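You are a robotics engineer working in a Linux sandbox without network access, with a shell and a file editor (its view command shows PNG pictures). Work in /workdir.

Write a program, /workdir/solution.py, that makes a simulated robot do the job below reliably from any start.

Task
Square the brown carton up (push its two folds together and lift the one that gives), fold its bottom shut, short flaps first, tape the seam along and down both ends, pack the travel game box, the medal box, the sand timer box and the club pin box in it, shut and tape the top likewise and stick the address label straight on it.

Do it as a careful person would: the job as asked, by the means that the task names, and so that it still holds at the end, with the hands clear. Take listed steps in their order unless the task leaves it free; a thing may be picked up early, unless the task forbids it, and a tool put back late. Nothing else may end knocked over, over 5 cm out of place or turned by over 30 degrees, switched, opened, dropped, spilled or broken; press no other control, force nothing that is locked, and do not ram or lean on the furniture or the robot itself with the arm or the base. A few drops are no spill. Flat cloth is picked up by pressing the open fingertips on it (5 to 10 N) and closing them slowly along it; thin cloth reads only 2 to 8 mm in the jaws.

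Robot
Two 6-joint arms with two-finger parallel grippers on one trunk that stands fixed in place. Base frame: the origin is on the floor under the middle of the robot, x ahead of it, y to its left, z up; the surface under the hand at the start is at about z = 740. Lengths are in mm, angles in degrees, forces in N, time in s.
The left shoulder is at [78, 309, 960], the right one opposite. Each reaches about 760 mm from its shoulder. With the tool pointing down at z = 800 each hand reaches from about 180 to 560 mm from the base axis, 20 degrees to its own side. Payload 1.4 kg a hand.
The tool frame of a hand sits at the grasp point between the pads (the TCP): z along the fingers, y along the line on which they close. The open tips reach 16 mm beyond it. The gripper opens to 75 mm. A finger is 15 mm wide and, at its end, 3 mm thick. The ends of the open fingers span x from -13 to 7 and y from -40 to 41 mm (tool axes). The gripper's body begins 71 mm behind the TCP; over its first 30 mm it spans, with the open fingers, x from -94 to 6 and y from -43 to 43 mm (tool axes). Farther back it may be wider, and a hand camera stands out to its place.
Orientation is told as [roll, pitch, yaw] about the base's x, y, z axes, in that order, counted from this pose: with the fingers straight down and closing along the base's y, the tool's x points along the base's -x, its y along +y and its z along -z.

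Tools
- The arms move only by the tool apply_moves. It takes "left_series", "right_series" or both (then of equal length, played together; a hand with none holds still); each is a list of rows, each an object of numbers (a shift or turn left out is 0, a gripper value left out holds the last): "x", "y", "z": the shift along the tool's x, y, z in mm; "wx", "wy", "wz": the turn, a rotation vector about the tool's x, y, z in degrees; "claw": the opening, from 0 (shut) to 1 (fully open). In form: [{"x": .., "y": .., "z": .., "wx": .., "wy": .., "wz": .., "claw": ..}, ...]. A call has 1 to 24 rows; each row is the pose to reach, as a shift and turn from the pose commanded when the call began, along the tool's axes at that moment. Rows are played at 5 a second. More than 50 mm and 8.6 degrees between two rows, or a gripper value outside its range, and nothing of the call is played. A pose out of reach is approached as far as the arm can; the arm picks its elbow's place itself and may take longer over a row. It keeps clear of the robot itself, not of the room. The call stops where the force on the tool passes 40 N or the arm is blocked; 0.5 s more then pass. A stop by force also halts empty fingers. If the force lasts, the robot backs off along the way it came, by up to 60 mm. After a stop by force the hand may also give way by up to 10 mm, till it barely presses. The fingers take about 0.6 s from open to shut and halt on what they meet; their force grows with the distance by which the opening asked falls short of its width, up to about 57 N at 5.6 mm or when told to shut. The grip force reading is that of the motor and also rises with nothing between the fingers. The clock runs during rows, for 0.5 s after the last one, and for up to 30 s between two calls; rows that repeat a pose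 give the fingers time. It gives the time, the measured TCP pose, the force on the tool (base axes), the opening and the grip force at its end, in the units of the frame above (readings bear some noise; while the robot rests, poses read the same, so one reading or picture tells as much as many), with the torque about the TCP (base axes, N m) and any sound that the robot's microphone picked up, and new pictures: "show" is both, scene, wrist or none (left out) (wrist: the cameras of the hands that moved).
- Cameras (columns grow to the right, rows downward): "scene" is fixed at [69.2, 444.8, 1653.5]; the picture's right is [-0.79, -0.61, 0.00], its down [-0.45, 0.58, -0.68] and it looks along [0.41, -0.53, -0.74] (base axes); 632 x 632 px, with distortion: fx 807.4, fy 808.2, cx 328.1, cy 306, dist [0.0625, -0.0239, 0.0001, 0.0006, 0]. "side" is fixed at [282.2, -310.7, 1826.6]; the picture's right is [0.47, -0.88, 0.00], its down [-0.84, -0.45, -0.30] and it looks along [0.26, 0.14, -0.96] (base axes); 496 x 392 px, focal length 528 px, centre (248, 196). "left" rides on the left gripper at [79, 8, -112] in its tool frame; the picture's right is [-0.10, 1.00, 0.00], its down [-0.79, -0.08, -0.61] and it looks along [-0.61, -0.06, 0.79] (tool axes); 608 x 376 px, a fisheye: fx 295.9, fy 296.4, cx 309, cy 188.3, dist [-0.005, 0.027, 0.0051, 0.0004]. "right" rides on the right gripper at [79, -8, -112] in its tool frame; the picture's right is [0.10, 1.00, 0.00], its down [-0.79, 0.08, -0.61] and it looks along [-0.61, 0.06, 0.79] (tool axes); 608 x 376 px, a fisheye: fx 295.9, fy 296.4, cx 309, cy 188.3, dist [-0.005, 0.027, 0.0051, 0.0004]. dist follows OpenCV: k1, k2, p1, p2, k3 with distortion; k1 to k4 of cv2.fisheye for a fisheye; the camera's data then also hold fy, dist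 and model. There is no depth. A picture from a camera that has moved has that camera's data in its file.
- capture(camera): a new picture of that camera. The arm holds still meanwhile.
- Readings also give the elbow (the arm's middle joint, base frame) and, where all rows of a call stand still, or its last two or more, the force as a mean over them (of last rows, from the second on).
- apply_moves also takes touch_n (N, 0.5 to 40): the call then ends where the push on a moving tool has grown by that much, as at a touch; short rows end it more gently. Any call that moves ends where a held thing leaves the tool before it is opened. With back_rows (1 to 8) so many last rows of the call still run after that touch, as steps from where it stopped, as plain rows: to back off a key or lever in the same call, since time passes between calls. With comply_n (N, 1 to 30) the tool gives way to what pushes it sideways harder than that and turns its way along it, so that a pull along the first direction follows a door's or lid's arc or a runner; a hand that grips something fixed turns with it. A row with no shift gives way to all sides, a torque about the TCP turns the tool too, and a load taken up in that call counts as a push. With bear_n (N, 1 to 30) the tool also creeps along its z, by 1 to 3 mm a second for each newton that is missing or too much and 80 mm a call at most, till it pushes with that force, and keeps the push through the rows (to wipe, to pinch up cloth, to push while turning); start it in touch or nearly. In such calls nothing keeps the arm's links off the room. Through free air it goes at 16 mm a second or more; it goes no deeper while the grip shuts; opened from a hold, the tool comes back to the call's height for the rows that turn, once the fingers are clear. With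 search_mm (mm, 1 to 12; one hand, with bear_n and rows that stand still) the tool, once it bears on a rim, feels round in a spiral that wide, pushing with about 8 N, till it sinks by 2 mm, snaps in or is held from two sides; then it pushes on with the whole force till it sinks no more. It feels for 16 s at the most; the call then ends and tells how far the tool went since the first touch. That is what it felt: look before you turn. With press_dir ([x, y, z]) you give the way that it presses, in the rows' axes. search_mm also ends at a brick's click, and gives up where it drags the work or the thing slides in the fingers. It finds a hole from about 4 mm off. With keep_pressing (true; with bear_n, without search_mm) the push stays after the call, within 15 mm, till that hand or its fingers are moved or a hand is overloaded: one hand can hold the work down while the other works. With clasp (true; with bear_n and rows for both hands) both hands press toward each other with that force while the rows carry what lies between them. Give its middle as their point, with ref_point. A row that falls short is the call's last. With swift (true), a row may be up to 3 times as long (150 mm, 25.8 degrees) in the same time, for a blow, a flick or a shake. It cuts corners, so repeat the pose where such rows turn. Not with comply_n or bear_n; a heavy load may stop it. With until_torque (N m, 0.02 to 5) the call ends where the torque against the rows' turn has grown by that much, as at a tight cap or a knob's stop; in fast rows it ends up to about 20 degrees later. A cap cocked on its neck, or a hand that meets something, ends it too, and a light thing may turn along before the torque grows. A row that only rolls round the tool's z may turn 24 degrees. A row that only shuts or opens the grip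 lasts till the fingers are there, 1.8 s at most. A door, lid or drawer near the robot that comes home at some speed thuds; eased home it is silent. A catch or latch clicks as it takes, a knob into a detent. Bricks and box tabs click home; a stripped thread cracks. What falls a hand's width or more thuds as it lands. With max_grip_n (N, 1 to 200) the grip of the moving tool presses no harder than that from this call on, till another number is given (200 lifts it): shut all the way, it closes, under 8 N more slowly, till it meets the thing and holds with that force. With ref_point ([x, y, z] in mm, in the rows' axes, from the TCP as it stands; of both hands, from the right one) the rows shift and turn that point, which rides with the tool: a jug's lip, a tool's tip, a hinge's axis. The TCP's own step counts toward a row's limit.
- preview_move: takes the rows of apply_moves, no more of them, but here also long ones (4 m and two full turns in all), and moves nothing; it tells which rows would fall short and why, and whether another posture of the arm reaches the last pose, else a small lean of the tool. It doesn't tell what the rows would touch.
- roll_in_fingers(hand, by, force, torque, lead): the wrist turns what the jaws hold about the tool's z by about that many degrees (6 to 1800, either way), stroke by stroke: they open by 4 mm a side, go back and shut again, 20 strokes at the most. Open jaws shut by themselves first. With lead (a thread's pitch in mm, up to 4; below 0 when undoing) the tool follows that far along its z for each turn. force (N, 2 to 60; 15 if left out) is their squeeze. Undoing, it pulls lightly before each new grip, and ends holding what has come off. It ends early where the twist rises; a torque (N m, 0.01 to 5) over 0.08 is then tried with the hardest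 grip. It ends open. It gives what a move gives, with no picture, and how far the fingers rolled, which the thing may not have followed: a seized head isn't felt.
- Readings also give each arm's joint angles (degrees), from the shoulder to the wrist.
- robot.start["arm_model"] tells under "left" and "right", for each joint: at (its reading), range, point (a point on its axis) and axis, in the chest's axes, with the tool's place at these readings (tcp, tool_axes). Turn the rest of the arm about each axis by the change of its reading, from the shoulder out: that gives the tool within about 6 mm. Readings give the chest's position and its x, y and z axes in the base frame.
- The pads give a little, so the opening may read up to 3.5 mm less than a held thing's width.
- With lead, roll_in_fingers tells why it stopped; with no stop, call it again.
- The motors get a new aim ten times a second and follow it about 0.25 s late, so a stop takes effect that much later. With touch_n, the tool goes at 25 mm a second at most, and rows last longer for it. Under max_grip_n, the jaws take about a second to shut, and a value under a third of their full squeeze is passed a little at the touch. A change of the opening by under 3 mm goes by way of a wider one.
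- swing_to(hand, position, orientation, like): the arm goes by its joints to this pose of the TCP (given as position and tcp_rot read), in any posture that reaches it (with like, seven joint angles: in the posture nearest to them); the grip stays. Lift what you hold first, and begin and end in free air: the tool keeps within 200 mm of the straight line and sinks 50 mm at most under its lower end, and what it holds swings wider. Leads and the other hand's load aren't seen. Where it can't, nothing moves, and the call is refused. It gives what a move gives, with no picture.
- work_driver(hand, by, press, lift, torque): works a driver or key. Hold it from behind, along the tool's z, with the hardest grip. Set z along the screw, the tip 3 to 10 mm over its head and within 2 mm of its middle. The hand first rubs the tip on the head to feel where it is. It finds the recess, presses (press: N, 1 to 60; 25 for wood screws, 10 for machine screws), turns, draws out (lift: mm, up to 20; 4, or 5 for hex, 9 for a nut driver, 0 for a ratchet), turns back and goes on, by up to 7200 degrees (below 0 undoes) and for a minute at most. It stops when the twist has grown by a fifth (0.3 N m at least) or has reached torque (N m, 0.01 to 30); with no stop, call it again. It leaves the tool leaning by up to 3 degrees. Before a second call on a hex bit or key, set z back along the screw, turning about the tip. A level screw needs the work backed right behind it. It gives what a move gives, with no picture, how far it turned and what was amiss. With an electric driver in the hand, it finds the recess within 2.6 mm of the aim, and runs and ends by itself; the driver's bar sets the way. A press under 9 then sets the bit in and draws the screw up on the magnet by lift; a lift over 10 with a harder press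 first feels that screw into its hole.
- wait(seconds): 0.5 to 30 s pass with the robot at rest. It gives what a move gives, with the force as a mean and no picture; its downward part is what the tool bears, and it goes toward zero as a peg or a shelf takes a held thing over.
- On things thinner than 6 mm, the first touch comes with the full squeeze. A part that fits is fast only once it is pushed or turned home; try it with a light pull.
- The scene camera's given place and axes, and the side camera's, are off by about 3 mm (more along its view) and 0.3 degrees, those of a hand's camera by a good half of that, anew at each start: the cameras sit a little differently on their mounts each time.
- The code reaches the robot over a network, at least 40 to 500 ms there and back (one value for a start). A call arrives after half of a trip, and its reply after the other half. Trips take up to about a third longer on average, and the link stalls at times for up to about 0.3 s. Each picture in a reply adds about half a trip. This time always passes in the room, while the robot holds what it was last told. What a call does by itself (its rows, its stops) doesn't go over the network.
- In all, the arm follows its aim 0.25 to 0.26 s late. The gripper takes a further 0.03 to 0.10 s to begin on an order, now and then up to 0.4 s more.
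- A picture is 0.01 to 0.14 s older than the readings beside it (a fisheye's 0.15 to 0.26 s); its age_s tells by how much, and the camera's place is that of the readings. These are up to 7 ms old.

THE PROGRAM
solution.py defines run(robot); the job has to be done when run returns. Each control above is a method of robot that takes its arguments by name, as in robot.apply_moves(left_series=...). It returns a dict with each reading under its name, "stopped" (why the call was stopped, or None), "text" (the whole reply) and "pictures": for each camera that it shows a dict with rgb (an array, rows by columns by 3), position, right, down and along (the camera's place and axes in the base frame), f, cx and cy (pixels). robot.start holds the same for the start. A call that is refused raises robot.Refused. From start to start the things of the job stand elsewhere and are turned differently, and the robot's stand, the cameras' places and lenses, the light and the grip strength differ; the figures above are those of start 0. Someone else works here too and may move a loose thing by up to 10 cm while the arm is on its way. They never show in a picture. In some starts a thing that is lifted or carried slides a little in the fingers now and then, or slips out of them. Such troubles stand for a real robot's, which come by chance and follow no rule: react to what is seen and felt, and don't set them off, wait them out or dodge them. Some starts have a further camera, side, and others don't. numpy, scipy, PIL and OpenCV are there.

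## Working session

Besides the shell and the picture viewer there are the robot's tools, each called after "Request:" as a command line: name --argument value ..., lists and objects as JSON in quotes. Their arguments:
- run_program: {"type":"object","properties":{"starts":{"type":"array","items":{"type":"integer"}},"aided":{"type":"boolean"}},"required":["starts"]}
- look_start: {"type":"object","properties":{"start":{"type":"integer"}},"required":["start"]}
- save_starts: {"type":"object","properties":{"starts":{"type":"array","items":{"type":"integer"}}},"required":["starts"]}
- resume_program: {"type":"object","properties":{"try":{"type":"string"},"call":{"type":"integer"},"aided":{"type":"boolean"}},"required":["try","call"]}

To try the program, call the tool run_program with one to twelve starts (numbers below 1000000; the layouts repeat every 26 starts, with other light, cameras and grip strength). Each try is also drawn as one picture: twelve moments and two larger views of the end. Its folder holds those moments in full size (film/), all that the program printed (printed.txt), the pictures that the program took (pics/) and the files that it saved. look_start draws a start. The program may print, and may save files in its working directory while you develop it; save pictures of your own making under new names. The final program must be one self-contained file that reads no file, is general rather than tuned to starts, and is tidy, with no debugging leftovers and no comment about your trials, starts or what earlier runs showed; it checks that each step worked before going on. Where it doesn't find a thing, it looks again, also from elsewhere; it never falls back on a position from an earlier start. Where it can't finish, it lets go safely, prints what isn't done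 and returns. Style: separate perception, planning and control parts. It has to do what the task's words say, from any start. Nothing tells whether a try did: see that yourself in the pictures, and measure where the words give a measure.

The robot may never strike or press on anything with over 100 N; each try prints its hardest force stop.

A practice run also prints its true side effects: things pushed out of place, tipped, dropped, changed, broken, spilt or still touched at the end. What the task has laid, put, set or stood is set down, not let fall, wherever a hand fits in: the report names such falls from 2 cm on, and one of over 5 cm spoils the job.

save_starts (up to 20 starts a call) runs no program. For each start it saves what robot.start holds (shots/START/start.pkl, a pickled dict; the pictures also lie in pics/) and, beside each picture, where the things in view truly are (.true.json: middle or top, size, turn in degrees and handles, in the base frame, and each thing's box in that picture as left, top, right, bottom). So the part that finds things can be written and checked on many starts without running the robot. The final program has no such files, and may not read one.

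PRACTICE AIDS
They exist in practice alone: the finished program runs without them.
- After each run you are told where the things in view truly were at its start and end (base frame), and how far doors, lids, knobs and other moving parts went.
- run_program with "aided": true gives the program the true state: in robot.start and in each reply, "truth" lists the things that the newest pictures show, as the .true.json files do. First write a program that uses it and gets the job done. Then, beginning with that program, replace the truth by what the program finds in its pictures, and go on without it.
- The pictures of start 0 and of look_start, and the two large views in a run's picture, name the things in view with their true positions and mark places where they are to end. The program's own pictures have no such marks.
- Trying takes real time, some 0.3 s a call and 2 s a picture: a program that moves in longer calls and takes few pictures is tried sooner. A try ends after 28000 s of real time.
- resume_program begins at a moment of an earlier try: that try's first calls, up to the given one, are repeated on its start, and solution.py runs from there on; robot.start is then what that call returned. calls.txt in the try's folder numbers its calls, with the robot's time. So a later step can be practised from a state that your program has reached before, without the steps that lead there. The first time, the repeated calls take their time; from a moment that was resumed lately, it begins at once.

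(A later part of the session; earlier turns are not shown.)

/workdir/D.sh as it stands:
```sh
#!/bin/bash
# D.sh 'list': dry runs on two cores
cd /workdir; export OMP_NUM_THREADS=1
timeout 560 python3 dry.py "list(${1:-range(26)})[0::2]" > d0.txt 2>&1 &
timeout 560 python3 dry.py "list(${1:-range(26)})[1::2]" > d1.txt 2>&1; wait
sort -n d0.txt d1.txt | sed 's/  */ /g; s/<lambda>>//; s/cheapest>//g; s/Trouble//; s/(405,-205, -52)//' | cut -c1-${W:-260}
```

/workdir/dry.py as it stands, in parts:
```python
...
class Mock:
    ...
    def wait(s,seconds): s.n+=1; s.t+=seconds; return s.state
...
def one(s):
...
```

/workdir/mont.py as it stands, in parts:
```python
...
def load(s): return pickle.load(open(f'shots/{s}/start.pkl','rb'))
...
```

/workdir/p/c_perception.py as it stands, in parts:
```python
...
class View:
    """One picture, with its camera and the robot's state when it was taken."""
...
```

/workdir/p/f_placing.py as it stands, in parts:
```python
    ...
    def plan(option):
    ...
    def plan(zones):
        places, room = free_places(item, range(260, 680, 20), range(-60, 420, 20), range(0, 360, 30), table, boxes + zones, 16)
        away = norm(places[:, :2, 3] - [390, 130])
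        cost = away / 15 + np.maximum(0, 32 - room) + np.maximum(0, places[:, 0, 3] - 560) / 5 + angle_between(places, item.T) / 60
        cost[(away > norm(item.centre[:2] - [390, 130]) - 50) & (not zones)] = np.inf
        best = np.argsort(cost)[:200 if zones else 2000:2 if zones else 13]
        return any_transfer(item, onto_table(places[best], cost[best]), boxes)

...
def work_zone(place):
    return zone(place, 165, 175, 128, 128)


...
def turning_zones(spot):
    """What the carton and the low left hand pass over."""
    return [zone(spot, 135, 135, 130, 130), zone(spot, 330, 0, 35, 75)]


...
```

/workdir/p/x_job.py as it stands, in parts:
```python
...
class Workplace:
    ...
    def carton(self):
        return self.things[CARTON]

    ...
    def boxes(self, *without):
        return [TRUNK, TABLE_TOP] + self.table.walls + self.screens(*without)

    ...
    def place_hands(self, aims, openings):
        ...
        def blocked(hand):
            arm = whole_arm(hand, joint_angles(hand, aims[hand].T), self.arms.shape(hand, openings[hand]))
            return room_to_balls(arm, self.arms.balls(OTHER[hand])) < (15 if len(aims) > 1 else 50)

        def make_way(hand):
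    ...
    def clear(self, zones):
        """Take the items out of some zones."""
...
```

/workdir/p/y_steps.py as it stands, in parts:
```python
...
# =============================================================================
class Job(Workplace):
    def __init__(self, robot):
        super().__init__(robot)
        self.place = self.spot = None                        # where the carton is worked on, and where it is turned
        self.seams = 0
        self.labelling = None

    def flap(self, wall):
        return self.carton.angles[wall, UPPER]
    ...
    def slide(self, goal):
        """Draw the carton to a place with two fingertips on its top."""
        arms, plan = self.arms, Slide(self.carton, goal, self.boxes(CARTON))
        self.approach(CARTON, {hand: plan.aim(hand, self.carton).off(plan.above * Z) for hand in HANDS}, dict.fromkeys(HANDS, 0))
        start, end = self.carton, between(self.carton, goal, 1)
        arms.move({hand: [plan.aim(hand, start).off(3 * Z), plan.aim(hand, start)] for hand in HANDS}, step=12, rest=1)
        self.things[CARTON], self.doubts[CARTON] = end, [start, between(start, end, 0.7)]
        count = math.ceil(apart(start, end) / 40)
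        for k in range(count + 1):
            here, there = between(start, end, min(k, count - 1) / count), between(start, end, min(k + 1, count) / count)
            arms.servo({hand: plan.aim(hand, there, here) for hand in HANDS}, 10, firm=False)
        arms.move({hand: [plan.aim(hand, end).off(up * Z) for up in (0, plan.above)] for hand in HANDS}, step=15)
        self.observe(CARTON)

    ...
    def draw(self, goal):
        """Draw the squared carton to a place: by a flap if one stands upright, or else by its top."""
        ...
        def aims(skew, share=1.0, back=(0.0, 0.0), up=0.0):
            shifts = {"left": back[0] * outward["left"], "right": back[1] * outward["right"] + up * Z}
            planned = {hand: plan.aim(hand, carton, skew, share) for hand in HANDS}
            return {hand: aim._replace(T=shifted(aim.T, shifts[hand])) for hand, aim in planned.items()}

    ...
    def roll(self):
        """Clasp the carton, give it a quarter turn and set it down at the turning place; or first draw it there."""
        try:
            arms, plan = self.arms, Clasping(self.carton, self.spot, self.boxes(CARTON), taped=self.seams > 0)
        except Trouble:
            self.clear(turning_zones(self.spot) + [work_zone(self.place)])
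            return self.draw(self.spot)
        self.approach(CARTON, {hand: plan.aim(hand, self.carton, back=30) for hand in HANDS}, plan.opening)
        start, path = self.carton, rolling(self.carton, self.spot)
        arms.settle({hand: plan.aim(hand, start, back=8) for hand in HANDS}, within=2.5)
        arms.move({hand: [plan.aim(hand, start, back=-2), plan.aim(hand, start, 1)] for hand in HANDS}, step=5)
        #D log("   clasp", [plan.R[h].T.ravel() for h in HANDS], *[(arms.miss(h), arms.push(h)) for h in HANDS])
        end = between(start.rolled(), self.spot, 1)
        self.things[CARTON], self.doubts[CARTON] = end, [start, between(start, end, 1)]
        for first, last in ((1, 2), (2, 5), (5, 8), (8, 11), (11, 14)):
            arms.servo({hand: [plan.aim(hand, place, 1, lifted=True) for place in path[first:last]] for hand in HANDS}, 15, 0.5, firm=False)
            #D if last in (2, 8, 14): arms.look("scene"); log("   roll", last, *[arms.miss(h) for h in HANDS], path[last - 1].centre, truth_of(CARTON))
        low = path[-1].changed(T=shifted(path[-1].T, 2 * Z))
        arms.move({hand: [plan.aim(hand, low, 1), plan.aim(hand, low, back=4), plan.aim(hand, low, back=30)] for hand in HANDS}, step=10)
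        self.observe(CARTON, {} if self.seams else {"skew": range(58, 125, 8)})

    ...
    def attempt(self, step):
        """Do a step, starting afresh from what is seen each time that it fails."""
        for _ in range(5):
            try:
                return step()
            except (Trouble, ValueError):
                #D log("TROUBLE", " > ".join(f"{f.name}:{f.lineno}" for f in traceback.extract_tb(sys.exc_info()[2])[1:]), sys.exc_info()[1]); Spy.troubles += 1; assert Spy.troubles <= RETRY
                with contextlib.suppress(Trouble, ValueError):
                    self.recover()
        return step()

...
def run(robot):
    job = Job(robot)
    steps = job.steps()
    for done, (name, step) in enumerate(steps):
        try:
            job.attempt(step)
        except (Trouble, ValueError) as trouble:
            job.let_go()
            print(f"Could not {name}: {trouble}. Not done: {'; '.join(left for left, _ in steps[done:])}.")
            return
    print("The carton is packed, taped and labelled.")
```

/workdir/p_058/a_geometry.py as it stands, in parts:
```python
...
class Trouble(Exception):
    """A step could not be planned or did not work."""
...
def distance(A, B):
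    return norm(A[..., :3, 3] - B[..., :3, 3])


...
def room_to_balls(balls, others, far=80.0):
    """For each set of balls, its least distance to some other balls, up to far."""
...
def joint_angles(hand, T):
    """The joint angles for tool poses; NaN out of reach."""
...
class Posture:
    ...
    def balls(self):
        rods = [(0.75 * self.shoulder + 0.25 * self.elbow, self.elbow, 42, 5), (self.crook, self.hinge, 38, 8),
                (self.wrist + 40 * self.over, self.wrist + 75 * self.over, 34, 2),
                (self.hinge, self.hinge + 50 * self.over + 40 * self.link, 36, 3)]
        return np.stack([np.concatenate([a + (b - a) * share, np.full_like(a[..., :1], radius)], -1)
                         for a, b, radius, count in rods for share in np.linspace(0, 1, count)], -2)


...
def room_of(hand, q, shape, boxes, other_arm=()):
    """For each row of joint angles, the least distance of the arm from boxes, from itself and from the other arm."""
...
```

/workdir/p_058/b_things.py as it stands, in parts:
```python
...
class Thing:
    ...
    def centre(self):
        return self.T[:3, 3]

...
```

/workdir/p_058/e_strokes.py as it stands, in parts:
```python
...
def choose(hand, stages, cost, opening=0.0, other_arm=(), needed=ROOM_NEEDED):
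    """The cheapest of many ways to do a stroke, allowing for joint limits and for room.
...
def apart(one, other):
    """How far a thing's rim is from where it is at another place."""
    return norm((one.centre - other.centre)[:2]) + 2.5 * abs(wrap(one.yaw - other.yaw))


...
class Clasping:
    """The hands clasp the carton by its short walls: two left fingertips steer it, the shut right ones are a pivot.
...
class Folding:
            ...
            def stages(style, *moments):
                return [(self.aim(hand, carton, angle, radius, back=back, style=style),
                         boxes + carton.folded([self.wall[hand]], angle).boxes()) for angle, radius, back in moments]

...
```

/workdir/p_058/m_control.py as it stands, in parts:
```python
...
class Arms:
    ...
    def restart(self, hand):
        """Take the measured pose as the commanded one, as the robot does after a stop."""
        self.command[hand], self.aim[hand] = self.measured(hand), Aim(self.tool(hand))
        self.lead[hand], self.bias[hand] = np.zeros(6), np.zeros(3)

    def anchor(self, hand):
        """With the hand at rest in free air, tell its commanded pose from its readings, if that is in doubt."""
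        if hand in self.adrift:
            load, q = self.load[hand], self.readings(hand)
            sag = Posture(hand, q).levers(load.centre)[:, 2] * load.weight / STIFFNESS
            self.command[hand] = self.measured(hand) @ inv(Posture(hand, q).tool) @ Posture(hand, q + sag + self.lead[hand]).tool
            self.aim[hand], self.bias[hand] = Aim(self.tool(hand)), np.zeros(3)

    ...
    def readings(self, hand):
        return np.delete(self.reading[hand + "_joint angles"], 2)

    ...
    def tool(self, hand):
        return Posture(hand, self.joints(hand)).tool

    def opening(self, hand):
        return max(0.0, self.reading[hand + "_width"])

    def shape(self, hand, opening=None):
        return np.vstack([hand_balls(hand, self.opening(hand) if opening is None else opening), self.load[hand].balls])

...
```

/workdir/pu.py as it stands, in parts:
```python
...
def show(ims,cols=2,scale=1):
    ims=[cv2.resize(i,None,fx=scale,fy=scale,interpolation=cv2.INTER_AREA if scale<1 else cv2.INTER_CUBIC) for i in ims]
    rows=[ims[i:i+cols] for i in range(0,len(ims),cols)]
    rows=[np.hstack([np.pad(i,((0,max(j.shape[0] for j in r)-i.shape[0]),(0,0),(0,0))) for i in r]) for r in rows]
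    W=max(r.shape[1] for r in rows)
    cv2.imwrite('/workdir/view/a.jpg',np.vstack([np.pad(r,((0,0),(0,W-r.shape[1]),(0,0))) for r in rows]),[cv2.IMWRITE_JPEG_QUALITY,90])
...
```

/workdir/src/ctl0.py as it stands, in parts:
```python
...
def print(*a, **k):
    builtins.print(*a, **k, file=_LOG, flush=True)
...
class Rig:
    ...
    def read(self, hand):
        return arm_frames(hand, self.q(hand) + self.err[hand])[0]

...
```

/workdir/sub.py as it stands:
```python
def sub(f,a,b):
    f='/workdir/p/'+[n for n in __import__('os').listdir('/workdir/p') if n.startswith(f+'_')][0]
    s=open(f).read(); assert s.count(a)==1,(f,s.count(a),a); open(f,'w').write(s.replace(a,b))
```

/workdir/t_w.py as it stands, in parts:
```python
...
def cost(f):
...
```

```bash
cd /workdir; cat > e1.py <<'E'
from sub import sub
sub('a','(cosine < 1.1)','(cosine < 1.25)')
sub('f','''        choice = choose(hand, stages, grasps.cost[k] + goals.cost[g], width + 8, needed=needed)
''','''        stretch = sum(np.maximum(0, 60 - np.nan_to_num(joint_angles(hand, aim.T)[:, 2])) for aim, _ in (stages[0], stages[-1]))
        choice = choose(hand, stages, grasps.cost[k] + goals.cost[g] + stretch / 4, width + 8, needed=needed)
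''')
sub('m','''        self.anchor(hand)
        goal = joint_angles(hand, aim.T)
''','''        if opening is not None and self.load[hand].weight:
            raise Trouble(f"the {hand} hand is not empty")
        self.anchor(hand)
        goal = joint_angles(hand, aim.T)
''')
sub('m','''        """New views from those of the cameras that are there; unless bare, what the hands hold is masked."""
        joints = {hand: self.readings(hand) for hand in HANDS}
        shapes = {hand: (self.opening(hand), NOTHING if bare else self.load[hand].balls) for hand in HANDS}
        return [View(camera, self.robot.capture(camera=camera)["pictures"][camera], joints, shapes, self.calibration)
                for camera in cameras if camera in self.cameras]
''','''        """New views from those of the cameras that are there, once the hands are at rest."""
        for _ in range(3):
            views = self.views({camera: self.robot.capture(camera=camera)["pictures"][camera]
                                for camera in cameras if camera in self.mounts}, bare)
            if all(distance(view.mount, self.mounts[view.camera]) < 3 for view in views):
                break
            self.wait(2)
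        return views

    def views(self, pictures, bare=False):
        """Pictures with the latest readings; unless bare, what the hands hold is masked."""
        joints = {hand: self.readings(hand) for hand in HANDS}
        shapes = {hand: (self.opening(hand), NOTHING if bare else self.load[hand].balls) for hand in HANDS}
        return [View(camera, picture, joints, shapes, self.calibration) for camera, picture in pictures.items()]
''')
sub('m','''        self.reading, self.cameras = robot.start, list(robot.start["pictures"])
        self.sounds = ""
''','''        self.reading, self.sounds = robot.start, ""
''')
sub('m','''        for hand in HANDS:
            self.restart(hand)

    def measured''','''        self.mounts = {view.camera: view.mount for view in self.views(robot.start["pictures"])}
        for hand in HANDS:
            self.restart(hand)

    def measured''')
sub('y','''        self.seams = 0
''','''        self.seams, self.pushes = 0, 0
''')
sub('y','''        for up, share in ((0, 1.0), (-2, 1.1), (1.5, 1.2)):
''','''        for _ in plan.PUSHES:
            up, share = plan.PUSHES[self.pushes % len(plan.PUSHES)]
            self.pushes += 1
''')
sub('y','"the left fingers have slid over the fold"','"the fingers have slid over the folds"')
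sub('e','''    OPEN, BACKED, OVER = 40, 100, 140
''','''    OPEN, BACKED, OVER = 40, 100, 140
    PUSHES = (0, 1.0), (-2, 1.1), (1.5, 1.2)                    # to try in turn: how much higher, and how much harder
''')
sub('y','''        for _ in range(5):
            try:
                return step()''','''        for _ in range(8):
            try:
                return step()''')
E
python3 e1.py; grep -n "cameras\b" p/*.py dry.py | grep "self.cameras\|arms.cameras"; grep -n "opening" p/y_steps.py p/x_job.py | grep -n "approach\|place_hands\|travel" | cut -c1-170; sed -n 1,70p dry.py
```

```text
1:p/y_steps.py:150:        self.approach(CARTON, {hand: plan.aim(hand, self.carton, back=30) for hand in HANDS}, plan.opening)
2:p/y_steps.py:175:        self.approach(CARTON, plan.clasp(self.carton, back=25), plan.opening, {"skew": ANY_SKEW})
3:p/y_steps.py:196:        self.approach(CARTON, plan.aims(pushers[0], self.carton, 0, back=25), plan.opening, flaps(walls))
8:p/x_job.py:46:            self.arms.travel(hand, Aim(Posture(hand, q).tool), UNSEEN, opening=0)
10:p/x_job.py:139:    def place_hands(self, aims, openings):
12:p/x_job.py:154:                self.arms.travel(hand, aims[hand], self.boxes(), openings[hand])
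13:p/x_job.py:158:                self.arms.travel(hand, aims[hand], self.boxes(), openings[hand])
14:p/x_job.py:160:    def approach(self, name, aims, openings, loose=None, cameras=None):
15:p/x_job.py:162:        self.place_hands(aims, openings)
17:p/x_job.py:175:        self.approach(name, {hand: Aim(shifted(self.things[name].T @ seize, 50 * Z))}, {hand: opening})
exec(open('/workdir/t_plan.py').read().split("def one(")[0])
import traceback
def log(*a):
    if VERB: print(*a)
def truth_of(n): return ''
class Mock:
    Refused=KeyError
    def __init__(s): s.start=pickle.load(open('/workdir/shots/19/start.pkl','rb')); s.state={**s.start,'stopped':None,'text':'heard rip snap'}; s.n=0; s.t=0; s.pics=0
    def apply_moves(s,**k): s.n+=1; s.t+=.7+.2*len(k.get('left_series') or k['right_series']); return s.state
    def wait(s,seconds): s.n+=1; s.t+=seconds; return s.state
_play=Arms.play
def play(self,paths,openings=None,**o):
    _play(self,paths,openings,**o); st=self.robot.state
    for h in paths: st[h+'_joint angles']=np.insert(joint_angles(h,self.aim[h].T),2,0)
    for h,w in (openings or {}).items(): st[h+'_width']=max(w,self.robot.between.get(h,0) if w==0 else 0)
Arms.play=play
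def look(self,*c,**k): self.robot.pics+=len(c); return []
Arms.look=look; Arms.feel=lambda *a:None
def observe(self,name,loose=None,cameras=('scene',*HANDS)): self.arms.look(*cameras); return 0
shows_label=lambda *a:1; locate=lambda g,*a:g[0]
shows_tape=lambda *a: True; locate_close=lambda t,*a:t
Workplace.observe=observe; Workplace.check_grasp=lambda s,h:None
_pick=Workplace.pick
def pick(self,name,hand,grasp,width,*a,**k):
    self.arms.robot.between={hand:width}; _pick(self,name,hand,grasp,width,*a,**k); self.arms.robot.between={}
    OUT.append(f"{name[:2]}{hand[0].upper()}")
Workplace.pick=pick
_slide=Job.slide
def slide(self,goal): OUT.append('S'+P(self.carton.T)+P(goal.T)); _slide(self,goal)
Job.slide=slide
_lt=Job.lay_tape
Job.lay_tape=lambda s,p,c:(_lt(s,p,c),True)[1]
if os.path.exists('/workdir/dry_patch.py'): exec(open('/workdir/dry_patch.py').read())
def one(s):
    global OUT
    OUT=[f'{s:2d}']; t0=time.process_time(); r=Mock(); r.between={}; job=Job(r); th,job.table=layout(s)
    job.things={CARTON:th['carton'],GUN:th['gun'],LABEL:th['label'],**{n:th[n] for n in Item.SIZES}}
    if os.environ.get('PERT'):
        g=np.random.default_rng(s+100*int(os.environ['PERT'])); common=g.normal(0,6,3)*[1,1,0]; job.table=job.table._replace(edge=job.table.edge+5*g.integers(-2,3))
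        job.things={n:t.changed(T=shifted(t.T,common+g.normal(0,2,3)*[1,1,0])@pose(R=rotation(g.normal(0,1)*Z))) for n,t in job.things.items()}
    for h in HANDS: job.arms.travel(h,Aim(Posture(h,SURVEY[h][0]).tool),UNSEEN,opening=0)
    for name,step in job.steps()[1:]:
        try: step()
        except Exception as e:
            tb=traceback.extract_tb(e.__traceback__)
            OUT.append(f'FAIL [{name}] {e!r} '+'>'.join(f"{f.name}" for f in tb[1:])+f":{tb[-1].lineno}"); break
    print(OUT[0],job.place and P(job.place.T)+P(job.spot.T),*OUT[1:],f'| {r.n} calls {r.pics} pics {r.t:.0f}s cpu {time.process_time()-t0:.0f}',flush=True); return job
VERB=len(sys.argv)>2
if __name__=='__main__':
    for s in eval(sys.argv[1]): one(s)
```

```bash
cd /workdir; sed -i 's/self.mounts\[view.camera\]) < 3 for/self.mounts[view.camera]) < 3.5 for/' p/m_control.py; for s in 107 109 113; do grep "   done" runs/059_start$s/log.txt | tail -1; done; (PERT=2 W=200 ./D.sh | awk '{ if ($0 ~ /FAIL/) print; else n++ } END {print n, "ok"}'); R=14 ./b.sh; rm -rf p_059; cp -r p p_063
```

```text
[1069]    done, cpu 0 wall 3310 {'apply_moves': [763, 2457.4], 'capture': [292, 577.0], 'wait': [14, 175.8]}
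[1078]    done, cpu 0 wall 3390 {'apply_moves': [763, 2513.1], 'capture': [301, 582.1], 'wait': [14, 170.9]}
[1015]    done, cpu 0 wall 3035 {'apply_moves': [735, 2279.1], 'capture': [266, 497.8], 'wait': [14, 161.9]}
 9 (455,-220, -50)(455,-175, -95) trR meL FAIL [square the carton up] NoWay('the right arm finds no free way') square>lay_out>clear>shift>carry>put>place_hands>make_way>withdraw>travel>route:67 | 19 c
17 (405,-220, -50)(405,-175, -95) trR meL saL clR S(492,-336, -76)(472,-316, -94) taR clL S(405,-220, -50)(405,-175, -95) clL S(405,-175, -95)(405,-175, -95) FAIL [turn it over] ZeroDivisionError('div
24 ok
built
```

```bash
cd /workdir; cat > t2.py <<'E'
import sys; sys.argv=['dry.py','[]']
src=open('dry.py').read().replace("if __name__=='__main__':","if 0:")
exec(src)
job=one(17); print({n:(t.centre.round(),round(t.yaw)) for n,t in job.things.items()}, job.carton.angles, job.carton.lying, job.carton.rolls, job.table.edge,[int(w.T[0,3]-155) for w in job.table.walls])
for name in (None,*job.things):
    if name==CARTON: continue
    try: Clasping(job.carton,job.spot,job.boxes(CARTON,name),taped=True); print(name,'ok')
    except Trouble as e: print(name,e)
job=one(9); print({n:(t.centre.round(),round(t.yaw)) for n,t in job.things.items()}); a=job.arms
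print({h:(a.joints(h),a.tool(h)[:3,3]) for h in HANDS}, room_of('right',a.joints('right')[None],a.shape('right'),job.boxes(),a.balls('left')),room_of('right',PARKED[None],a.shape('right'),job.boxes(),a.balls('left')), room_of('right',a.joints('right')[None],a.shape('right'),job.boxes(),()))
E
PERT=2 OMP_NUM_THREADS=1 timeout 300 python3 t2.py | cut -c1-700; sed -n '/^def box_at/,$p' p/f_placing.py | head -0; sed -n '/^def .*zone/,$p' p/f_placing.py
```

```text
17 (405,-220, -50)(405,-175, -95) trR meL saL clR S(492,-336, -76)(472,-316, -94) taR clL S(405,-220, -50)(405,-175, -95) clL S(405,-175, -95)(405,-175, -95) FAIL [turn it over] ZeroDivisionError('division by zero') <lambda>>turn>roll>draw>slide>slide:39 | 298 calls 112 pics 609s cpu 9
{'carton': (array([ 405., -175.,  818.]), -95), 'tape gun': (array([ 491., -618.,  769.]), 25), 'address label': (array([630.,  64., 815.]), 20), 'travel game box': (array([340., 140., 757.]), -90), 'medal box': (array([440., 220., 753.]), 180), 'sand timer box': (array([360., 280., 757.]), 30), 'club pin box': (array([540., 200., 752.]), 60)} {'skew': 90.00000047683716, ('near', 1): 90, ('near', -1): 0.0, ('right', 1): 90, ('right', -1): 0.0, ('far', 1): 90, ('far', -1): 0.0, ('left', 1): 90, ('left', -1): 0.0} True 2 290.0 [760]
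None ok
tape gun ok
address label ok
travel game box ok
medal box ok
sand timer box ok
club pin box ok
 9 (455,-220, -50)(455,-175, -95) trR meL FAIL [square the carton up] NoWay('the right arm finds no free way') square>lay_out>clear>shift>carry>put>place_hands>make_way>withdraw>travel>route:67 | 19 calls 8 pics 33s cpu 12
{'carton': (array([ 533., -267.,  746.]), -91), 'tape gun': (array([ 562., -588.,  769.]), 12), 'address label': (array([677.,  69., 815.]), -1), 'travel game box': (array([420., 300., 757.]), 60), 'medal box': (array([540.,  42., 753.]), -9), 'sand timer box': (array([424., 163., 757.]), -90), 'club pin box': (array([401., -34., 752.]), -139)}
{'left': (array([29.6, 55.4, 62.2, 38.9, 98.5, 18.8]), array([535. ,  42.4, 812.8])), 'right': (array([58.8, 65.5, 57.8,  1.7, 89. , -0.7]), array([404.9, 273.8, 811.5]))} [26.5] [44.1] [26.5]
def zone(carton, left, right, near, far, height=200.0):
    """A box on the table that reaches this far from the carton's middle."""
    middle = pose([(right - left) / 2, (far - near) / 2, 0])
    return Box(on_table(*carton.centre[:2], TABLE, carton.yaw) @ middle, vec((left + right) / 2, (near + far) / 2, height))


def room_between(zones, boxes):
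    """How far some zones are from the things that stand on the table."""
    x, y = grid(np.linspace(-1, 1, 17), np.linspace(-1, 1, 13))
    points = np.vstack([apply(T, np.column_stack([x, y, 0 * x]) * half + 15 * Z) for T, half, _ in zones])
    return room_to_boxes(np.column_stack([points, 0 * points[:, 0]]), [box for box in boxes if box is not TABLE_TOP])


def work_zone(place):
    return zone(place, 165, 175, 128, 128)


def work_place(carton, label, table, boxes):
    """The standing carton at a place where all the work on it is in reach."""
    x, y, yaw = grid(range(385, 481, 10), range(-280, -159, 15), (-55, -50, -46))
    standing = carton.skewed(90).rolled()
    for i in np.argsort(np.hypot(1.3 * (x - 405), y + 220) + 3 * np.abs(yaw + 50)):
        place = standing.at(x[i], y[i], yaw[i])
        if x[i] > table.edge + 88 and room_between([zone(place, 120, 120, 115, 115)], boxes) > 5:
            upright = place.folded(WALLS, 90, LOWER).resting()
            try:
                Labelling(label, upright.folded(WALLS, 90), boxes)
                for stage in (place, upright):
                    Folding(stage.folded(SHORT, 90), LONG, boxes)
                    Folding(stage, SHORT, boxes)
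                return place
            except Trouble:
                continue
    raise Trouble("there is no room to work")


def turning_place(place, table, boxes):
    """The standing carton close to the work place, where the hands can roll it in any of its ways."""
    dx, dy, yaw = grid(range(-15, 61, 15), range(-30, 76, 15), (-85, -90, -95))

    def plan(i):
        spot = place.at(place.centre[0] + dx[i], place.centre[1] + dy[i], yaw[i])
        if room_between(turning_zones(spot)[:1], boxes) < 5:
            raise Trouble("there is no room to turn the carton")
        shut = spot.folded(WALLS, 90)
        plans = [Clasping(stage, spot, boxes, taped=True) for stage in (shut, shut.rolled())] + [Clasping(spot.rolled(), spot, boxes)]
        plans.append(Folding(spot, SHORT, boxes, floppy=True))
        Slide(place.folded(WALLS, 90), spot, boxes)
        return Choice(spot, max(plan.cost for plan in plans) + effort[i] / 5, ())

    effort = np.hypot(dx, dy - 45) + 2 * np.abs(yaw + 90)
    return cheapest(np.argsort(effort), plan, enough=4)[1].index


def turning_zones(spot):
    """What the carton and the low left hand pass over."""
    return [zone(spot, 135, 135, 130, 130), zone(spot, 330, 0, 35, 75)]


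def shadow(place):
    """Where the carton would keep the hands from an item."""
    return zone(place.at(*place.centre[:2], -90), 200, 400, -90, 500)


def track(carton, goal):
    """What the flat carton passes over on its way to a goal."""
    return [zone(between(carton, goal, share), 188, 188, 126, 126) for share in np.linspace(1, 0, 6)]


def squaring_zones(flat, spot):
    """What the carton passes over from the squaring place on to the turning place, and what the hands do."""
    return ([zone(between(flat.skewed(90), spot, share), 115, 115, 128, 128) for share in np.linspace(0, 1, 5)]
            + [zone(flat, 205, 205, 60, 60), zone(flat, 300, 0, 110, 75)])


def next_stop(carton, goal, boxes):
    """Where to slide the flat carton first: to the goal if that way is free, or else to a place from which it is."""
    least = min(4, room_between(track(carton, goal)[-1:], boxes) - 2)
    dx, dy = grid(range(-120, 41, 40), range(-120, 121, 30))
    stops = [carton.at(carton.centre[0] + dx[i], carton.centre[1] + dy[i], carton.yaw) for i in np.argsort(np.hypot(dx, dy))[1:]]
    for stop in [goal, *stops]:
        if room_between(track(carton, stop) + track(stop, goal), boxes) > least:
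            return stop
    raise Trouble("there is no way for the flat carton")


def squaring_place(carton, spot, table, boxes):
    """The flat carton where it can be squared up (where it lies, if that will do), and its next stop on the way."""
    dx, dy, yaw = grid(range(-140, 61, 20), range(-120, 161, 20), (carton.yaw, -100, -94, -88, -82))
    effort = np.hypot(dx, dy) + 2 * np.abs(wrap(yaw - carton.yaw))
    effort[effort < 30] *= 20
    for choosy, i in itertools.product((1, 0), np.argsort(effort)):
        flat = carton.at(carton.centre[0] + dx[i], carton.centre[1] + dy[i], yaw[i])
        if not -104 < flat.yaw < -72 or Squaring.folds(flat, 2)[:, 0].min() < table.edge + 70:
            continue
        if room_between(squaring_zones(flat, spot)[:-1] + track(flat, flat)[:int(effort[i] > 0)], boxes) < (2 if choosy else -8):
            continue
        with contextlib.suppress(Trouble):
            if Clasping(flat.skewed(90), spot, boxes).cost + Squaring(flat, boxes).cost < (50 if effort[i] and choosy else 75):
                Clasping(flat.skewed(90).nudged({"x": 8 * choosy, "rz": 4 * choosy}), spot, boxes)      # squaring shifts it a little
                return flat, next_stop(carton, flat, boxes)
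    raise Trouble("there is no room to square the carton")
```

```bash
cd /workdir; cat > e1.py <<'E'
from sub import sub
sub('y','''            self.clear(turning_zones(self.spot) + [work_zone(self.place)])
            return self.draw(self.spot)
''','''            self.clear(turning_zones(self.spot) + [work_zone(self.place)])
            return self.draw(self.spot) if apart(self.carton, self.spot) > 5 else None
''')
sub('y','count = math.ceil(apart(start, end) / 40)','count = int(apart(start, end) / 40) + 1')
sub('x','''            return room_to_balls(arm, self.arms.balls(OTHER[hand])) < (15 if len(aims) > 1 else 50)
''','''            crossed = SIDE[hand] * (self.arms.tool(OTHER[hand]) - aims[hand].T)[1, 3] > 60
            return crossed or room_to_balls(arm, self.arms.balls(OTHER[hand])) < (15 if len(aims) > 1 else 50)
''')
s=open('p/y_steps.py').read()
s=s.replace('except (Trouble, ValueError) as trouble','except SETBACKS as trouble').replace('except (Trouble, ValueError):','except SETBACKS:').replace('suppress(Trouble, ValueError)','suppress(*SETBACKS)')
s=s.replace('''class Job(Workplace):''','''SETBACKS = Trouble, ValueError, ArithmeticError, LookupError    # the last three come of reckoning with an empty match


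class Job(Workplace):''')
open('p/y_steps.py','w').write(s)
E
python3 e1.py; (PERT=2 W=200 ./D.sh | awk '{ if ($0 ~ /FAIL/) print; else n++ } END {print n, "ok"}'); R=14 ./b.sh; rm -rf p_063; cp -r p p_063
```

```text
26 ok
built
```

Request:
run_program --starts '[108,111,115,116]' --aided true

```text
start 108: the program ran to its end; ended at 1679 s after 1096 calls; force stops 0; side effects: none; picture: runs/063_start108/film.png
truly, at the start (base frame, mm): brown carton middle [421.0, -206.0, 742.0], turned -9.0 degrees; travel game box middle [501.0, 105.0, 757.0], turned -81.0 degrees; brown carton inside top [414.0, -250.0, 818.0], turned -9.0 degrees; medal box middle [407.0, 8.0, 753.0], turned -93.0 degrees; sand timer box middle [375.0, 100.0, 757.0], turned -91.0 degrees; club pin box middle [328.0, -12.0, 752.0], turned -16.0 degrees; address label middle [589.0, 47.0, 815.0], turned -87.0 degrees; brown carton left bottom flap middle [373.0, -284.0, 748.0], turned to 0.0 degrees (shut 90.0, open 0.0); brown carton front bottom flap middle [407.0, -293.0, 742.0], turned to 0.0 degrees (shut 90.0, open 0.0); brown carton left wall middle [387.0, -200.0, 748.0], turned to 2.0 degrees (shut 90.0, open 0.0); brown carton left top flap middle [400.0, -116.0, 748.0], turned to 0.0 degrees (shut 90.0, open 0.0); brown carton back bottom flap middle [555.0, -317.0, 751.0], turned to 0.0 degrees (shut 90.0, open 0.0); brown carton front top flap middle [436.0, -118.0, 742.0], turned to 0.0 degrees (shut 90.0, open 0.0); brown carton back wall middle [569.0, -230.0, 751.0], turned to 178.0 degrees (shut 90.0, open 0.0); brown carton back top flap middle [584.0, -142.0, 751.0], turned to 0.0 degrees (shut 90.0, open 0.0); brown carton right top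 flap middle [618.0, -152.0, 744.0], turned to -0.0 degrees (shut 90.0, open 0.0)
truly, at the end (base frame, mm): brown carton middle [470.0, -165.0, 792.0], turned -49.0 degrees; travel game box middle [468.0, -234.0, 764.0], turned 140.0 degrees; brown carton inside top [412.0, -215.0, 748.0], turned -49.0 degrees; medal box middle [453.0, -200.0, 794.0], turned 132.0 degrees; sand timer box middle [396.0, -249.0, 763.0], turned 132.0 degrees; club pin box middle [398.0, -248.0, 792.0], turned 134.0 degrees; address label middle [382.0, -241.0, 845.0], turned -138.0 degrees; brown carton back top flap middle [385.0, -244.0, 843.0], turned to 90.1 degrees (shut 90.0, open 0.0); brown carton back wall middle [356.0, -269.0, 792.0], turned to 91.7 degrees (shut 90.0, open 0.0); brown carton left top flap middle [366.0, -160.0, 838.0], turned to 91.7 degrees (shut 90.0, open 0.0); brown carton right top flap middle [460.0, -273.0, 839.0], turned to 89.9 degrees (shut 90.0, open 0.0); brown carton front top flap middle [441.0, -190.0, 843.0], turned to 90.2 degrees (shut 90.0, open 0.0); brown carton left wall middle [340.0, -132.0, 792.0], turned to 88.3 degrees (shut 90.0, open 0.0); brown carton back bottom flap middle [385.0, -244.0, 742.0], turned to 90.0 degrees (shut 90.0, open 0.0); brown carton right wall middle [486.0, -302.0, 792.0], turned to 88.3 degrees (shut 90.0, open 0.0); brown carton left bottom flap middle [366.0, -160.0, 746.0], turned to 89.8 degrees (shut 90.0, open 0.0)
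truly, parts that move: brown carton left bottom flap turns from 90 (shut) to 0 (open) degrees: 0 at the start, 0 to 168.6 on the way, 89.8 at the end; brown carton front bottom flap turns from 90 (shut) to 0 (open) degrees: 0 at the start, -0.5 to 90.5 on the way, 90 at the end; brown carton left wall turns from 90 (shut) to 0 (open) degrees: 2 at the start, 2 to 135 on the way, 88.3 at the end; brown carton left top flap turns from 90 (shut) to 0 (open) degrees: 0 at the start, 0 to 162.7 on the way, 91.7 at the end; brown carton back bottom flap turns from 90 (shut) to 0 (open) degrees: 0 at the start, 0 to 90.5 on the way, 90 at the end; brown carton front top flap turns from 90 (shut) to 0 (open) degrees: 0 at the start, -1.8 to 90.3 on the way, 90.2 at the end; brown carton back wall turns from 90 (shut) to 0 (open) degrees: 178 at the start, 45 to 178 on the way, 91.7 at the end; brown carton back top flap turns from 90 (shut) to 0 (open) degrees: 0 at the start, -0.3 to 90.3 on the way, 90.1 at the end
all done 1096 1678.9

start 111: the program ran to its end; ended at 1493 s after 950 calls; force stops 0; side effects: none; picture: runs/063_start111/film.png
truly, at the start (base frame, mm): brown carton middle [408.0, -119.0, 742.0], turned -88.0 degrees; travel game box middle [480.0, 95.0, 757.0], turned 79.0 degrees; brown carton inside top [364.0, -121.0, 818.0], turned -88.0 degrees; medal box middle [358.0, 73.0, 753.0], turned 84.0 degrees; sand timer box middle [367.0, 286.0, 757.0], turned 18.0 degrees; club pin box middle [350.0, 208.0, 752.0], turned -100.0 degrees; address label middle [570.0, 241.0, 815.0], turned -104.0 degrees; brown carton left bottom flap middle [322.0, -87.0, 748.0], turned to 0.0 degrees (shut 90.0, open 0.0); brown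 carton front bottom flap middle [319.0, -123.0, 742.0], turned to 0.0 degrees (shut 90.0, open 0.0); brown carton left wall middle [407.0, -84.0, 748.0], turned to 2.0 degrees (shut 90.0, open 0.0); brown carton back bottom flap middle [325.0, -273.0, 751.0], turned to 0.0 degrees (shut 90.0, open 0.0); brown carton left top flap middle [492.0, -81.0, 748.0], turned to 0.0 degrees (shut 90.0, open 0.0); brown carton front top flap middle [497.0, -116.0, 742.0], turned to 0.0 degrees (shut 90.0, open 0.0); brown carton back wall middle [414.0, -269.0, 751.0], turned to 178.0 degrees (shut 90.0, open 0.0); brown carton right bottom flap middle [331.0, -307.0, 744.0], turned to -0.0 degrees (shut 90.0, open 0.0); brown carton right wall middle [416.0, -304.0, 744.0], turned to 2.0 degrees (shut 90.0, open 0.0)
truly, at the end (base frame, mm): brown carton middle [461.0, -157.0, 792.0], turned -47.0 degrees; travel game box middle [432.0, -192.0, 764.0], turned -46.0 degrees; brown carton inside top [405.0, -209.0, 748.0], turned -47.0 degrees; medal box middle [438.0, -181.0, 794.0], turned -43.0 degrees; sand timer box middle [381.0, -233.0, 764.0], turned -47.0 degrees; club pin box middle [394.0, -229.0, 793.0], turned 133.0 degrees; address label middle [376.0, -238.0, 845.0], turned -137.0 degrees; brown carton back top flap middle [381.0, -240.0, 843.0], turned to 90.2 degrees (shut 90.0, open 0.0); brown carton back wall middle [354.0, -266.0, 792.0], turned to 92.6 degrees (shut 90.0, open 0.0); brown carton left top flap middle [358.0, -157.0, 837.0], turned to 93.6 degrees (shut 90.0, open 0.0); brown carton right top flap middle [457.0, -267.0, 834.0], turned to 97.3 degrees (shut 90.0, open 0.0); brown carton front top flap middle [433.0, -183.0, 843.0], turned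 to 90.3 degrees (shut 90.0, open 0.0); brown carton left wall middle [331.0, -130.0, 792.0], turned to 87.4 degrees (shut 90.0, open 0.0); brown carton back bottom flap middle [381.0, -240.0, 742.0], turned to 90.0 degrees (shut 90.0, open 0.0); brown carton right wall middle [484.0, -293.0, 792.0], turned to 87.4 degrees (shut 90.0, open 0.0); brown carton left bottom flap middle [358.0, -157.0, 745.0], turned to 89.7 degrees (shut 90.0, open 0.0)
truly, parts that move: brown carton left bottom flap turns from 90 (shut) to 0 (open) degrees: 0 at the start, 0 to 164.2 on the way, 89.7 at the end; brown carton front bottom flap turns from 90 (shut) to 0 (open) degrees: 0 at the start, -0.6 to 90.5 on the way, 90 at the end; brown carton left wall turns from 90 (shut) to 0 (open) degrees: 2 at the start, 2 to 135 on the way, 87.4 at the end; brown carton back bottom flap turns from 90 (shut) to 0 (open) degrees: 0 at the start, -0.1 to 90.5 on the way, 90 at the end; brown carton left top flap turns from 90 (shut) to 0 (open) degrees: 0 at the start, 0 to 160.7 on the way, 93.6 at the end; brown carton front top flap turns from 90 (shut) to 0 (open) degrees: 0 at the start, -0.7 to 90.4 on the way, 90.3 at the end; brown carton back wall turns from 90 (shut) to 0 (open) degrees: 178 at the start, 45 to 178 on the way, 92.6 at the end; brown carton right bottom flap turns from 90 (shut) to 0 (open) degrees: -0 at the start, -0 to 163.1 on the way, 89.7 at the end
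all done 950 1492.9

start 115: the program ran to its end; ended at 1925 s after 1096 calls; force stops 0; side effects: none; picture: runs/063_start115/film.png
truly, at the start (base frame, mm): brown carton middle [485.0, -135.0, 742.0], turned -90.0 degrees; travel game box middle [506.0, 54.0, 757.0], turned 152.0 degrees; brown carton inside top [440.0, -135.0, 818.0], turned -90.0 degrees; medal box middle [658.0, -40.0, 753.0], turned -140.0 degrees; sand timer box middle [354.0, 153.0, 757.0], turned -110.0 degrees; club pin box middle [526.0, 227.0, 752.0], turned -94.0 degrees; address label middle [626.0, 120.0, 815.0], turned -90.0 degrees; brown carton front bottom flap middle [396.0, -135.0, 742.0], turned to 0.0 degrees (shut 90.0, open 0.0); brown carton back bottom flap middle [396.0, -285.0, 751.0], turned to 0.0 degrees (shut 90.0, open 0.0); brown carton left bottom flap middle [400.0, -100.0, 748.0], turned to 0.0 degrees (shut 90.0, open 0.0); brown carton right bottom flap middle [400.0, -320.0, 744.0], turned to -0.0 degrees (shut 90.0, open 0.0); brown carton back wall middle [485.0, -285.0, 751.0], turned to 178.0 degrees (shut 90.0, open 0.0); brown carton left wall middle [485.0, -100.0, 748.0], turned to 2.0 degrees (shut 90.0, open 0.0); brown carton right wall middle [485.0, -320.0, 744.0], turned to 2.0 degrees (shut 90.0, open 0.0); brown carton front top flap middle [574.0, -135.0, 742.0], turned to 0.0 degrees (shut 90.0, open 0.0); brown carton left top flap middle [570.0, -100.0, 748.0], turned to 0.0 degrees (shut 90.0, open 0.0)
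truly, at the end (base frame, mm): brown carton middle [476.0, -158.0, 792.0], turned -45.0 degrees; travel game box middle [450.0, -201.0, 764.0], turned -46.0 degrees; medal box middle [455.0, -187.0, 794.0], turned 137.0 degrees; sand timer box middle [401.0, -238.0, 764.0], turned 137.0 degrees; club pin box middle [414.0, -240.0, 793.0], turned 137.0 degrees; address label middle [397.0, -241.0, 845.0], turned -134.0 degrees; brown carton back top flap middle [397.0, -243.0, 843.0], turned to 90.0 degrees (shut 90.0, open 0.0); brown carton back wall middle [370.0, -269.0, 792.0], turned to 91.8 degrees (shut 90.0, open 0.0); brown carton left top flap middle [372.0, -160.0, 835.0], turned to 96.4 degrees (shut 90.0, open 0.0); brown carton right top flap middle [474.0, -267.0, 839.0], turned to 89.9 degrees (shut 90.0, open 0.0); brown carton front top flap middle [449.0, -185.0, 843.0], turned to 90.2 degrees (shut 90.0, open 0.0); brown carton left wall middle [344.0, -134.0, 792.0], turned to 88.2 degrees (shut 90.0, open 0.0); brown carton back bottom flap middle [397.0, -243.0, 742.0], turned to 90.0 degrees (shut 90.0, open 0.0); brown carton right wall middle [502.0, -293.0, 792.0], turned to 88.2 degrees (shut 90.0, open 0.0); brown carton left bottom flap middle [372.0, -161.0, 745.0], turned to 89.7 degrees (shut 90.0, open 0.0); brown carton right bottom flap middle [474.0, -267.0, 745.0], turned to 89.7 degrees (shut 90.0, open 0.0)
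truly, parts that move: brown carton front bottom flap turns from 90 (shut) to 0 (open) degrees: 0 at the start, -0.6 to 90.5 on the way, 90 at the end; brown carton back bottom flap turns from 90 (shut) to 0 (open) degrees: 0 at the start, -0.1 to 90.7 on the way, 90 at the end; brown carton left bottom flap turns from 90 (shut) to 0 (open) degrees: 0 at the start, 0 to 163.6 on the way, 89.7 at the end; brown carton right bottom flap turns from 90 (shut) to 0 (open) degrees: -0 at the start, -0 to 162.5 on the way, 89.7 at the end; brown carton back wall turns from 90 (shut) to 0 (open) degrees: 178 at the start, 45 to 178 on the way, 91.8 at the end; brown carton left wall turns from 90 (shut) to 0 (open) degrees: 2 at the start, 2 to 135 on the way, 88.2 at the end; brown carton right wall turns from 90 (shut) to 0 (open) degrees: 2 at the start, 2 to 135 on the way, 88.2 at the end; brown carton front top flap turns from 90 (shut) to 0 (open) degrees: 0 at the start, -0.5 to 90.3 on the way, 90.2 at the end
all done 1096 1925.0

start 116: the program ran to its end; ended at 1473 s after 1009 calls; force stops 0; side effects: none; picture: runs/063_start116/film.png
truly, at the start (base frame, mm): brown carton middle [421.0, -206.0, 742.0], turned -75.0 degrees; travel game box middle [465.0, 37.0, 757.0], turned -105.0 degrees; brown carton inside top [378.0, -217.0, 818.0], turned -75.0 degrees; medal box middle [557.0, 198.0, 753.0], turned -170.0 degrees; sand timer box middle [412.0, 163.0, 757.0], turned -64.0 degrees; club pin box middle [350.0, -14.0, 752.0], turned -39.0 degrees; address label middle [667.0, 47.0, 815.0], turned -67.0 degrees; brown carton left bottom flap middle [330.0, -193.0, 748.0], turned to 0.0 degrees (shut 90.0, open 0.0);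 brown carton left wall middle [412.0, -172.0, 748.0], turned to 2.0 degrees (shut 90.0, open 0.0); brown carton front bottom flap middle [335.0, -228.0, 742.0], turned to 0.0 degrees (shut 90.0, open 0.0); brown carton left top flap middle [495.0, -150.0, 748.0], turned to 0.0 degrees (shut 90.0, open 0.0); brown carton front top flap middle [507.0, -183.0, 742.0], turned to 0.0 degrees (shut 90.0, open 0.0); brown carton back bottom flap middle [373.0, -373.0, 751.0], turned to 0.0 degrees (shut 90.0, open 0.0); brown carton back wall middle [459.0, -351.0, 751.0], turned to 178.0 degrees (shut 90.0, open 0.0); brown carton back top flap middle [545.0, -328.0, 751.0], turned to 0.0 degrees (shut 90.0, open 0.0)
truly, at the end (base frame, mm): brown carton middle [468.0, -162.0, 792.0], turned -48.0 degrees; travel game box middle [445.0, -209.0, 764.0], turned 134.0 degrees; brown carton inside top [411.0, -214.0, 748.0], turned -48.0 degrees; medal box middle [452.0, -197.0, 794.0], turned 136.0 degrees; sand timer box middle [397.0, -248.0, 763.0], turned 134.0 degrees; club pin box middle [402.0, -243.0, 792.0], turned 135.0 degrees; address label middle [387.0, -246.0, 845.0], turned -136.0 degrees; brown carton back top flap middle [386.0, -243.0, 843.0], turned to 90.0 degrees (shut 90.0, open 0.0); brown carton back wall middle [357.0, -269.0, 792.0], turned to 91.8 degrees (shut 90.0, open 0.0); brown carton left top flap middle [363.0, -161.0, 837.0], turned to 93.1 degrees (shut 90.0, open 0.0); brown carton right top flap middle [461.0, -271.0, 839.0], turned to 89.9 degrees (shut 90.0, open 0.0); brown carton front top flap middle [439.0, -188.0, 843.0], turned to 90.2 degrees (shut 90.0, open 0.0); brown carton left wall middle [337.0, -133.0, 792.0],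 turned to 88.2 degrees (shut 90.0, open 0.0); brown carton back bottom flap middle [386.0, -243.0, 742.0], turned to 90.0 degrees (shut 90.0, open 0.0); brown carton right wall middle [488.0, -298.0, 792.0], turned to 88.2 degrees (shut 90.0, open 0.0); brown carton right bottom flap middle [461.0, -271.0, 745.0], turned to 89.7 degrees (shut 90.0, open 0.0)
truly, parts that move: brown carton left bottom flap turns from 90 (shut) to 0 (open) degrees: 0 at the start, 0 to 162.1 on the way, 89.7 at the end; brown carton left wall turns from 90 (shut) to 0 (open) degrees: 2 at the start, 2 to 135 on the way, 88.2 at the end; brown carton front bottom flap turns from 90 (shut) to 0 (open) degrees: 0 at the start, -0.8 to 90.5 on the way, 90 at the end; brown carton left top flap turns from 90 (shut) to 0 (open) degrees: 0 at the start, 0 to 160.8 on the way, 93.1 at the end; brown carton front top flap turns from 90 (shut) to 0 (open) degrees: 0 at the start, -0.5 to 90.3 on the way, 90.2 at the end; brown carton back bottom flap turns from 90 (shut) to 0 (open) degrees: 0 at the start, -0.2 to 90.5 on the way, 90 at the end; brown carton back wall turns from 90 (shut) to 0 (open) degrees: 178 at the start, 45 to 178 on the way, 91.8 at the end; brown carton back top flap turns from 90 (shut) to 0 (open) degrees: 0 at the start, -0.9 to 90.3 on the way, 90 at the end
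all done 1009 1473.5
```

```bash
cd /workdir; for s in 108 111 115 116; do echo "--- $s"; grep -E "^\[[0-9]+\] (TROUBLE|FAILED|TEXT)" runs/063_start$s/log.txt | grep -v "heard\|row 2 (right hand): the held" | cut -c1-220; grep "   done" runs/063_start$s/log.txt | tail -1; done; cat > t1.py <<'E'
from pu import *
ims=[]
for r in sys.argv[1:]:
    im=cv2.imread(f'runs/{r}/film.png'); F=sorted(glob.glob(f'runs/{r}/film/*')); ims.append(cv2.imread(F[-1]))
print(F[-3:],[i.shape for i in ims]); show(ims,2,1)
E
python3 t1.py 063_start108 063_start111 063_start115 063_start116
```

```text
--- 108
[628] TROUBLE <lambda>:3008 > pack:2885 > carry:2479 > pick:2409 > approach:2398 the medal box has moved
[642] TROUBLE <lambda>:3008 > pack:2885 > carry:2479 > pick:2409 > approach:2398 the medal box has moved
[1096]    done, cpu 0 wall 3519 {'apply_moves': [786, 2614.3], 'capture': [296, 591.9], 'wait': [14, 173.6]}
--- 111
[950]    done, cpu 0 wall 3140 {'apply_moves': [688, 2353.1], 'capture': [248, 486.4], 'wait': [14, 183.5]}
--- 115
[393] TROUBLE tape:2797 > lay_tape:2857 the tape does not cut
[1096]    done, cpu 0 wall 3928 {'apply_moves': [807, 2969.4], 'capture': [274, 631.0], 'wait': [15, 185.7]}
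--- 116
[338] TROUBLE tape:2795 > pick:2412 > settle:2179 > servo:2169 > move:2159 > play:2109 > commands:2094 a pose is out of the right arm's reach
[794] TROUBLE fold_short_flaps:2758 a short flap does not stay down
[1009]    done, cpu 0 wall 3101 {'apply_moves': [718, 2274.6], 'capture': [276, 512.8], 'wait': [15, 182.4]}
['runs/063_start116/film/09_1388s.png', 'runs/063_start116/film/10_1423s.png', 'runs/063_start116/film/11_1473s.png'] [(400, 640, 3), (400, 640, 3), (400, 640, 3), (400, 640, 3)]
```

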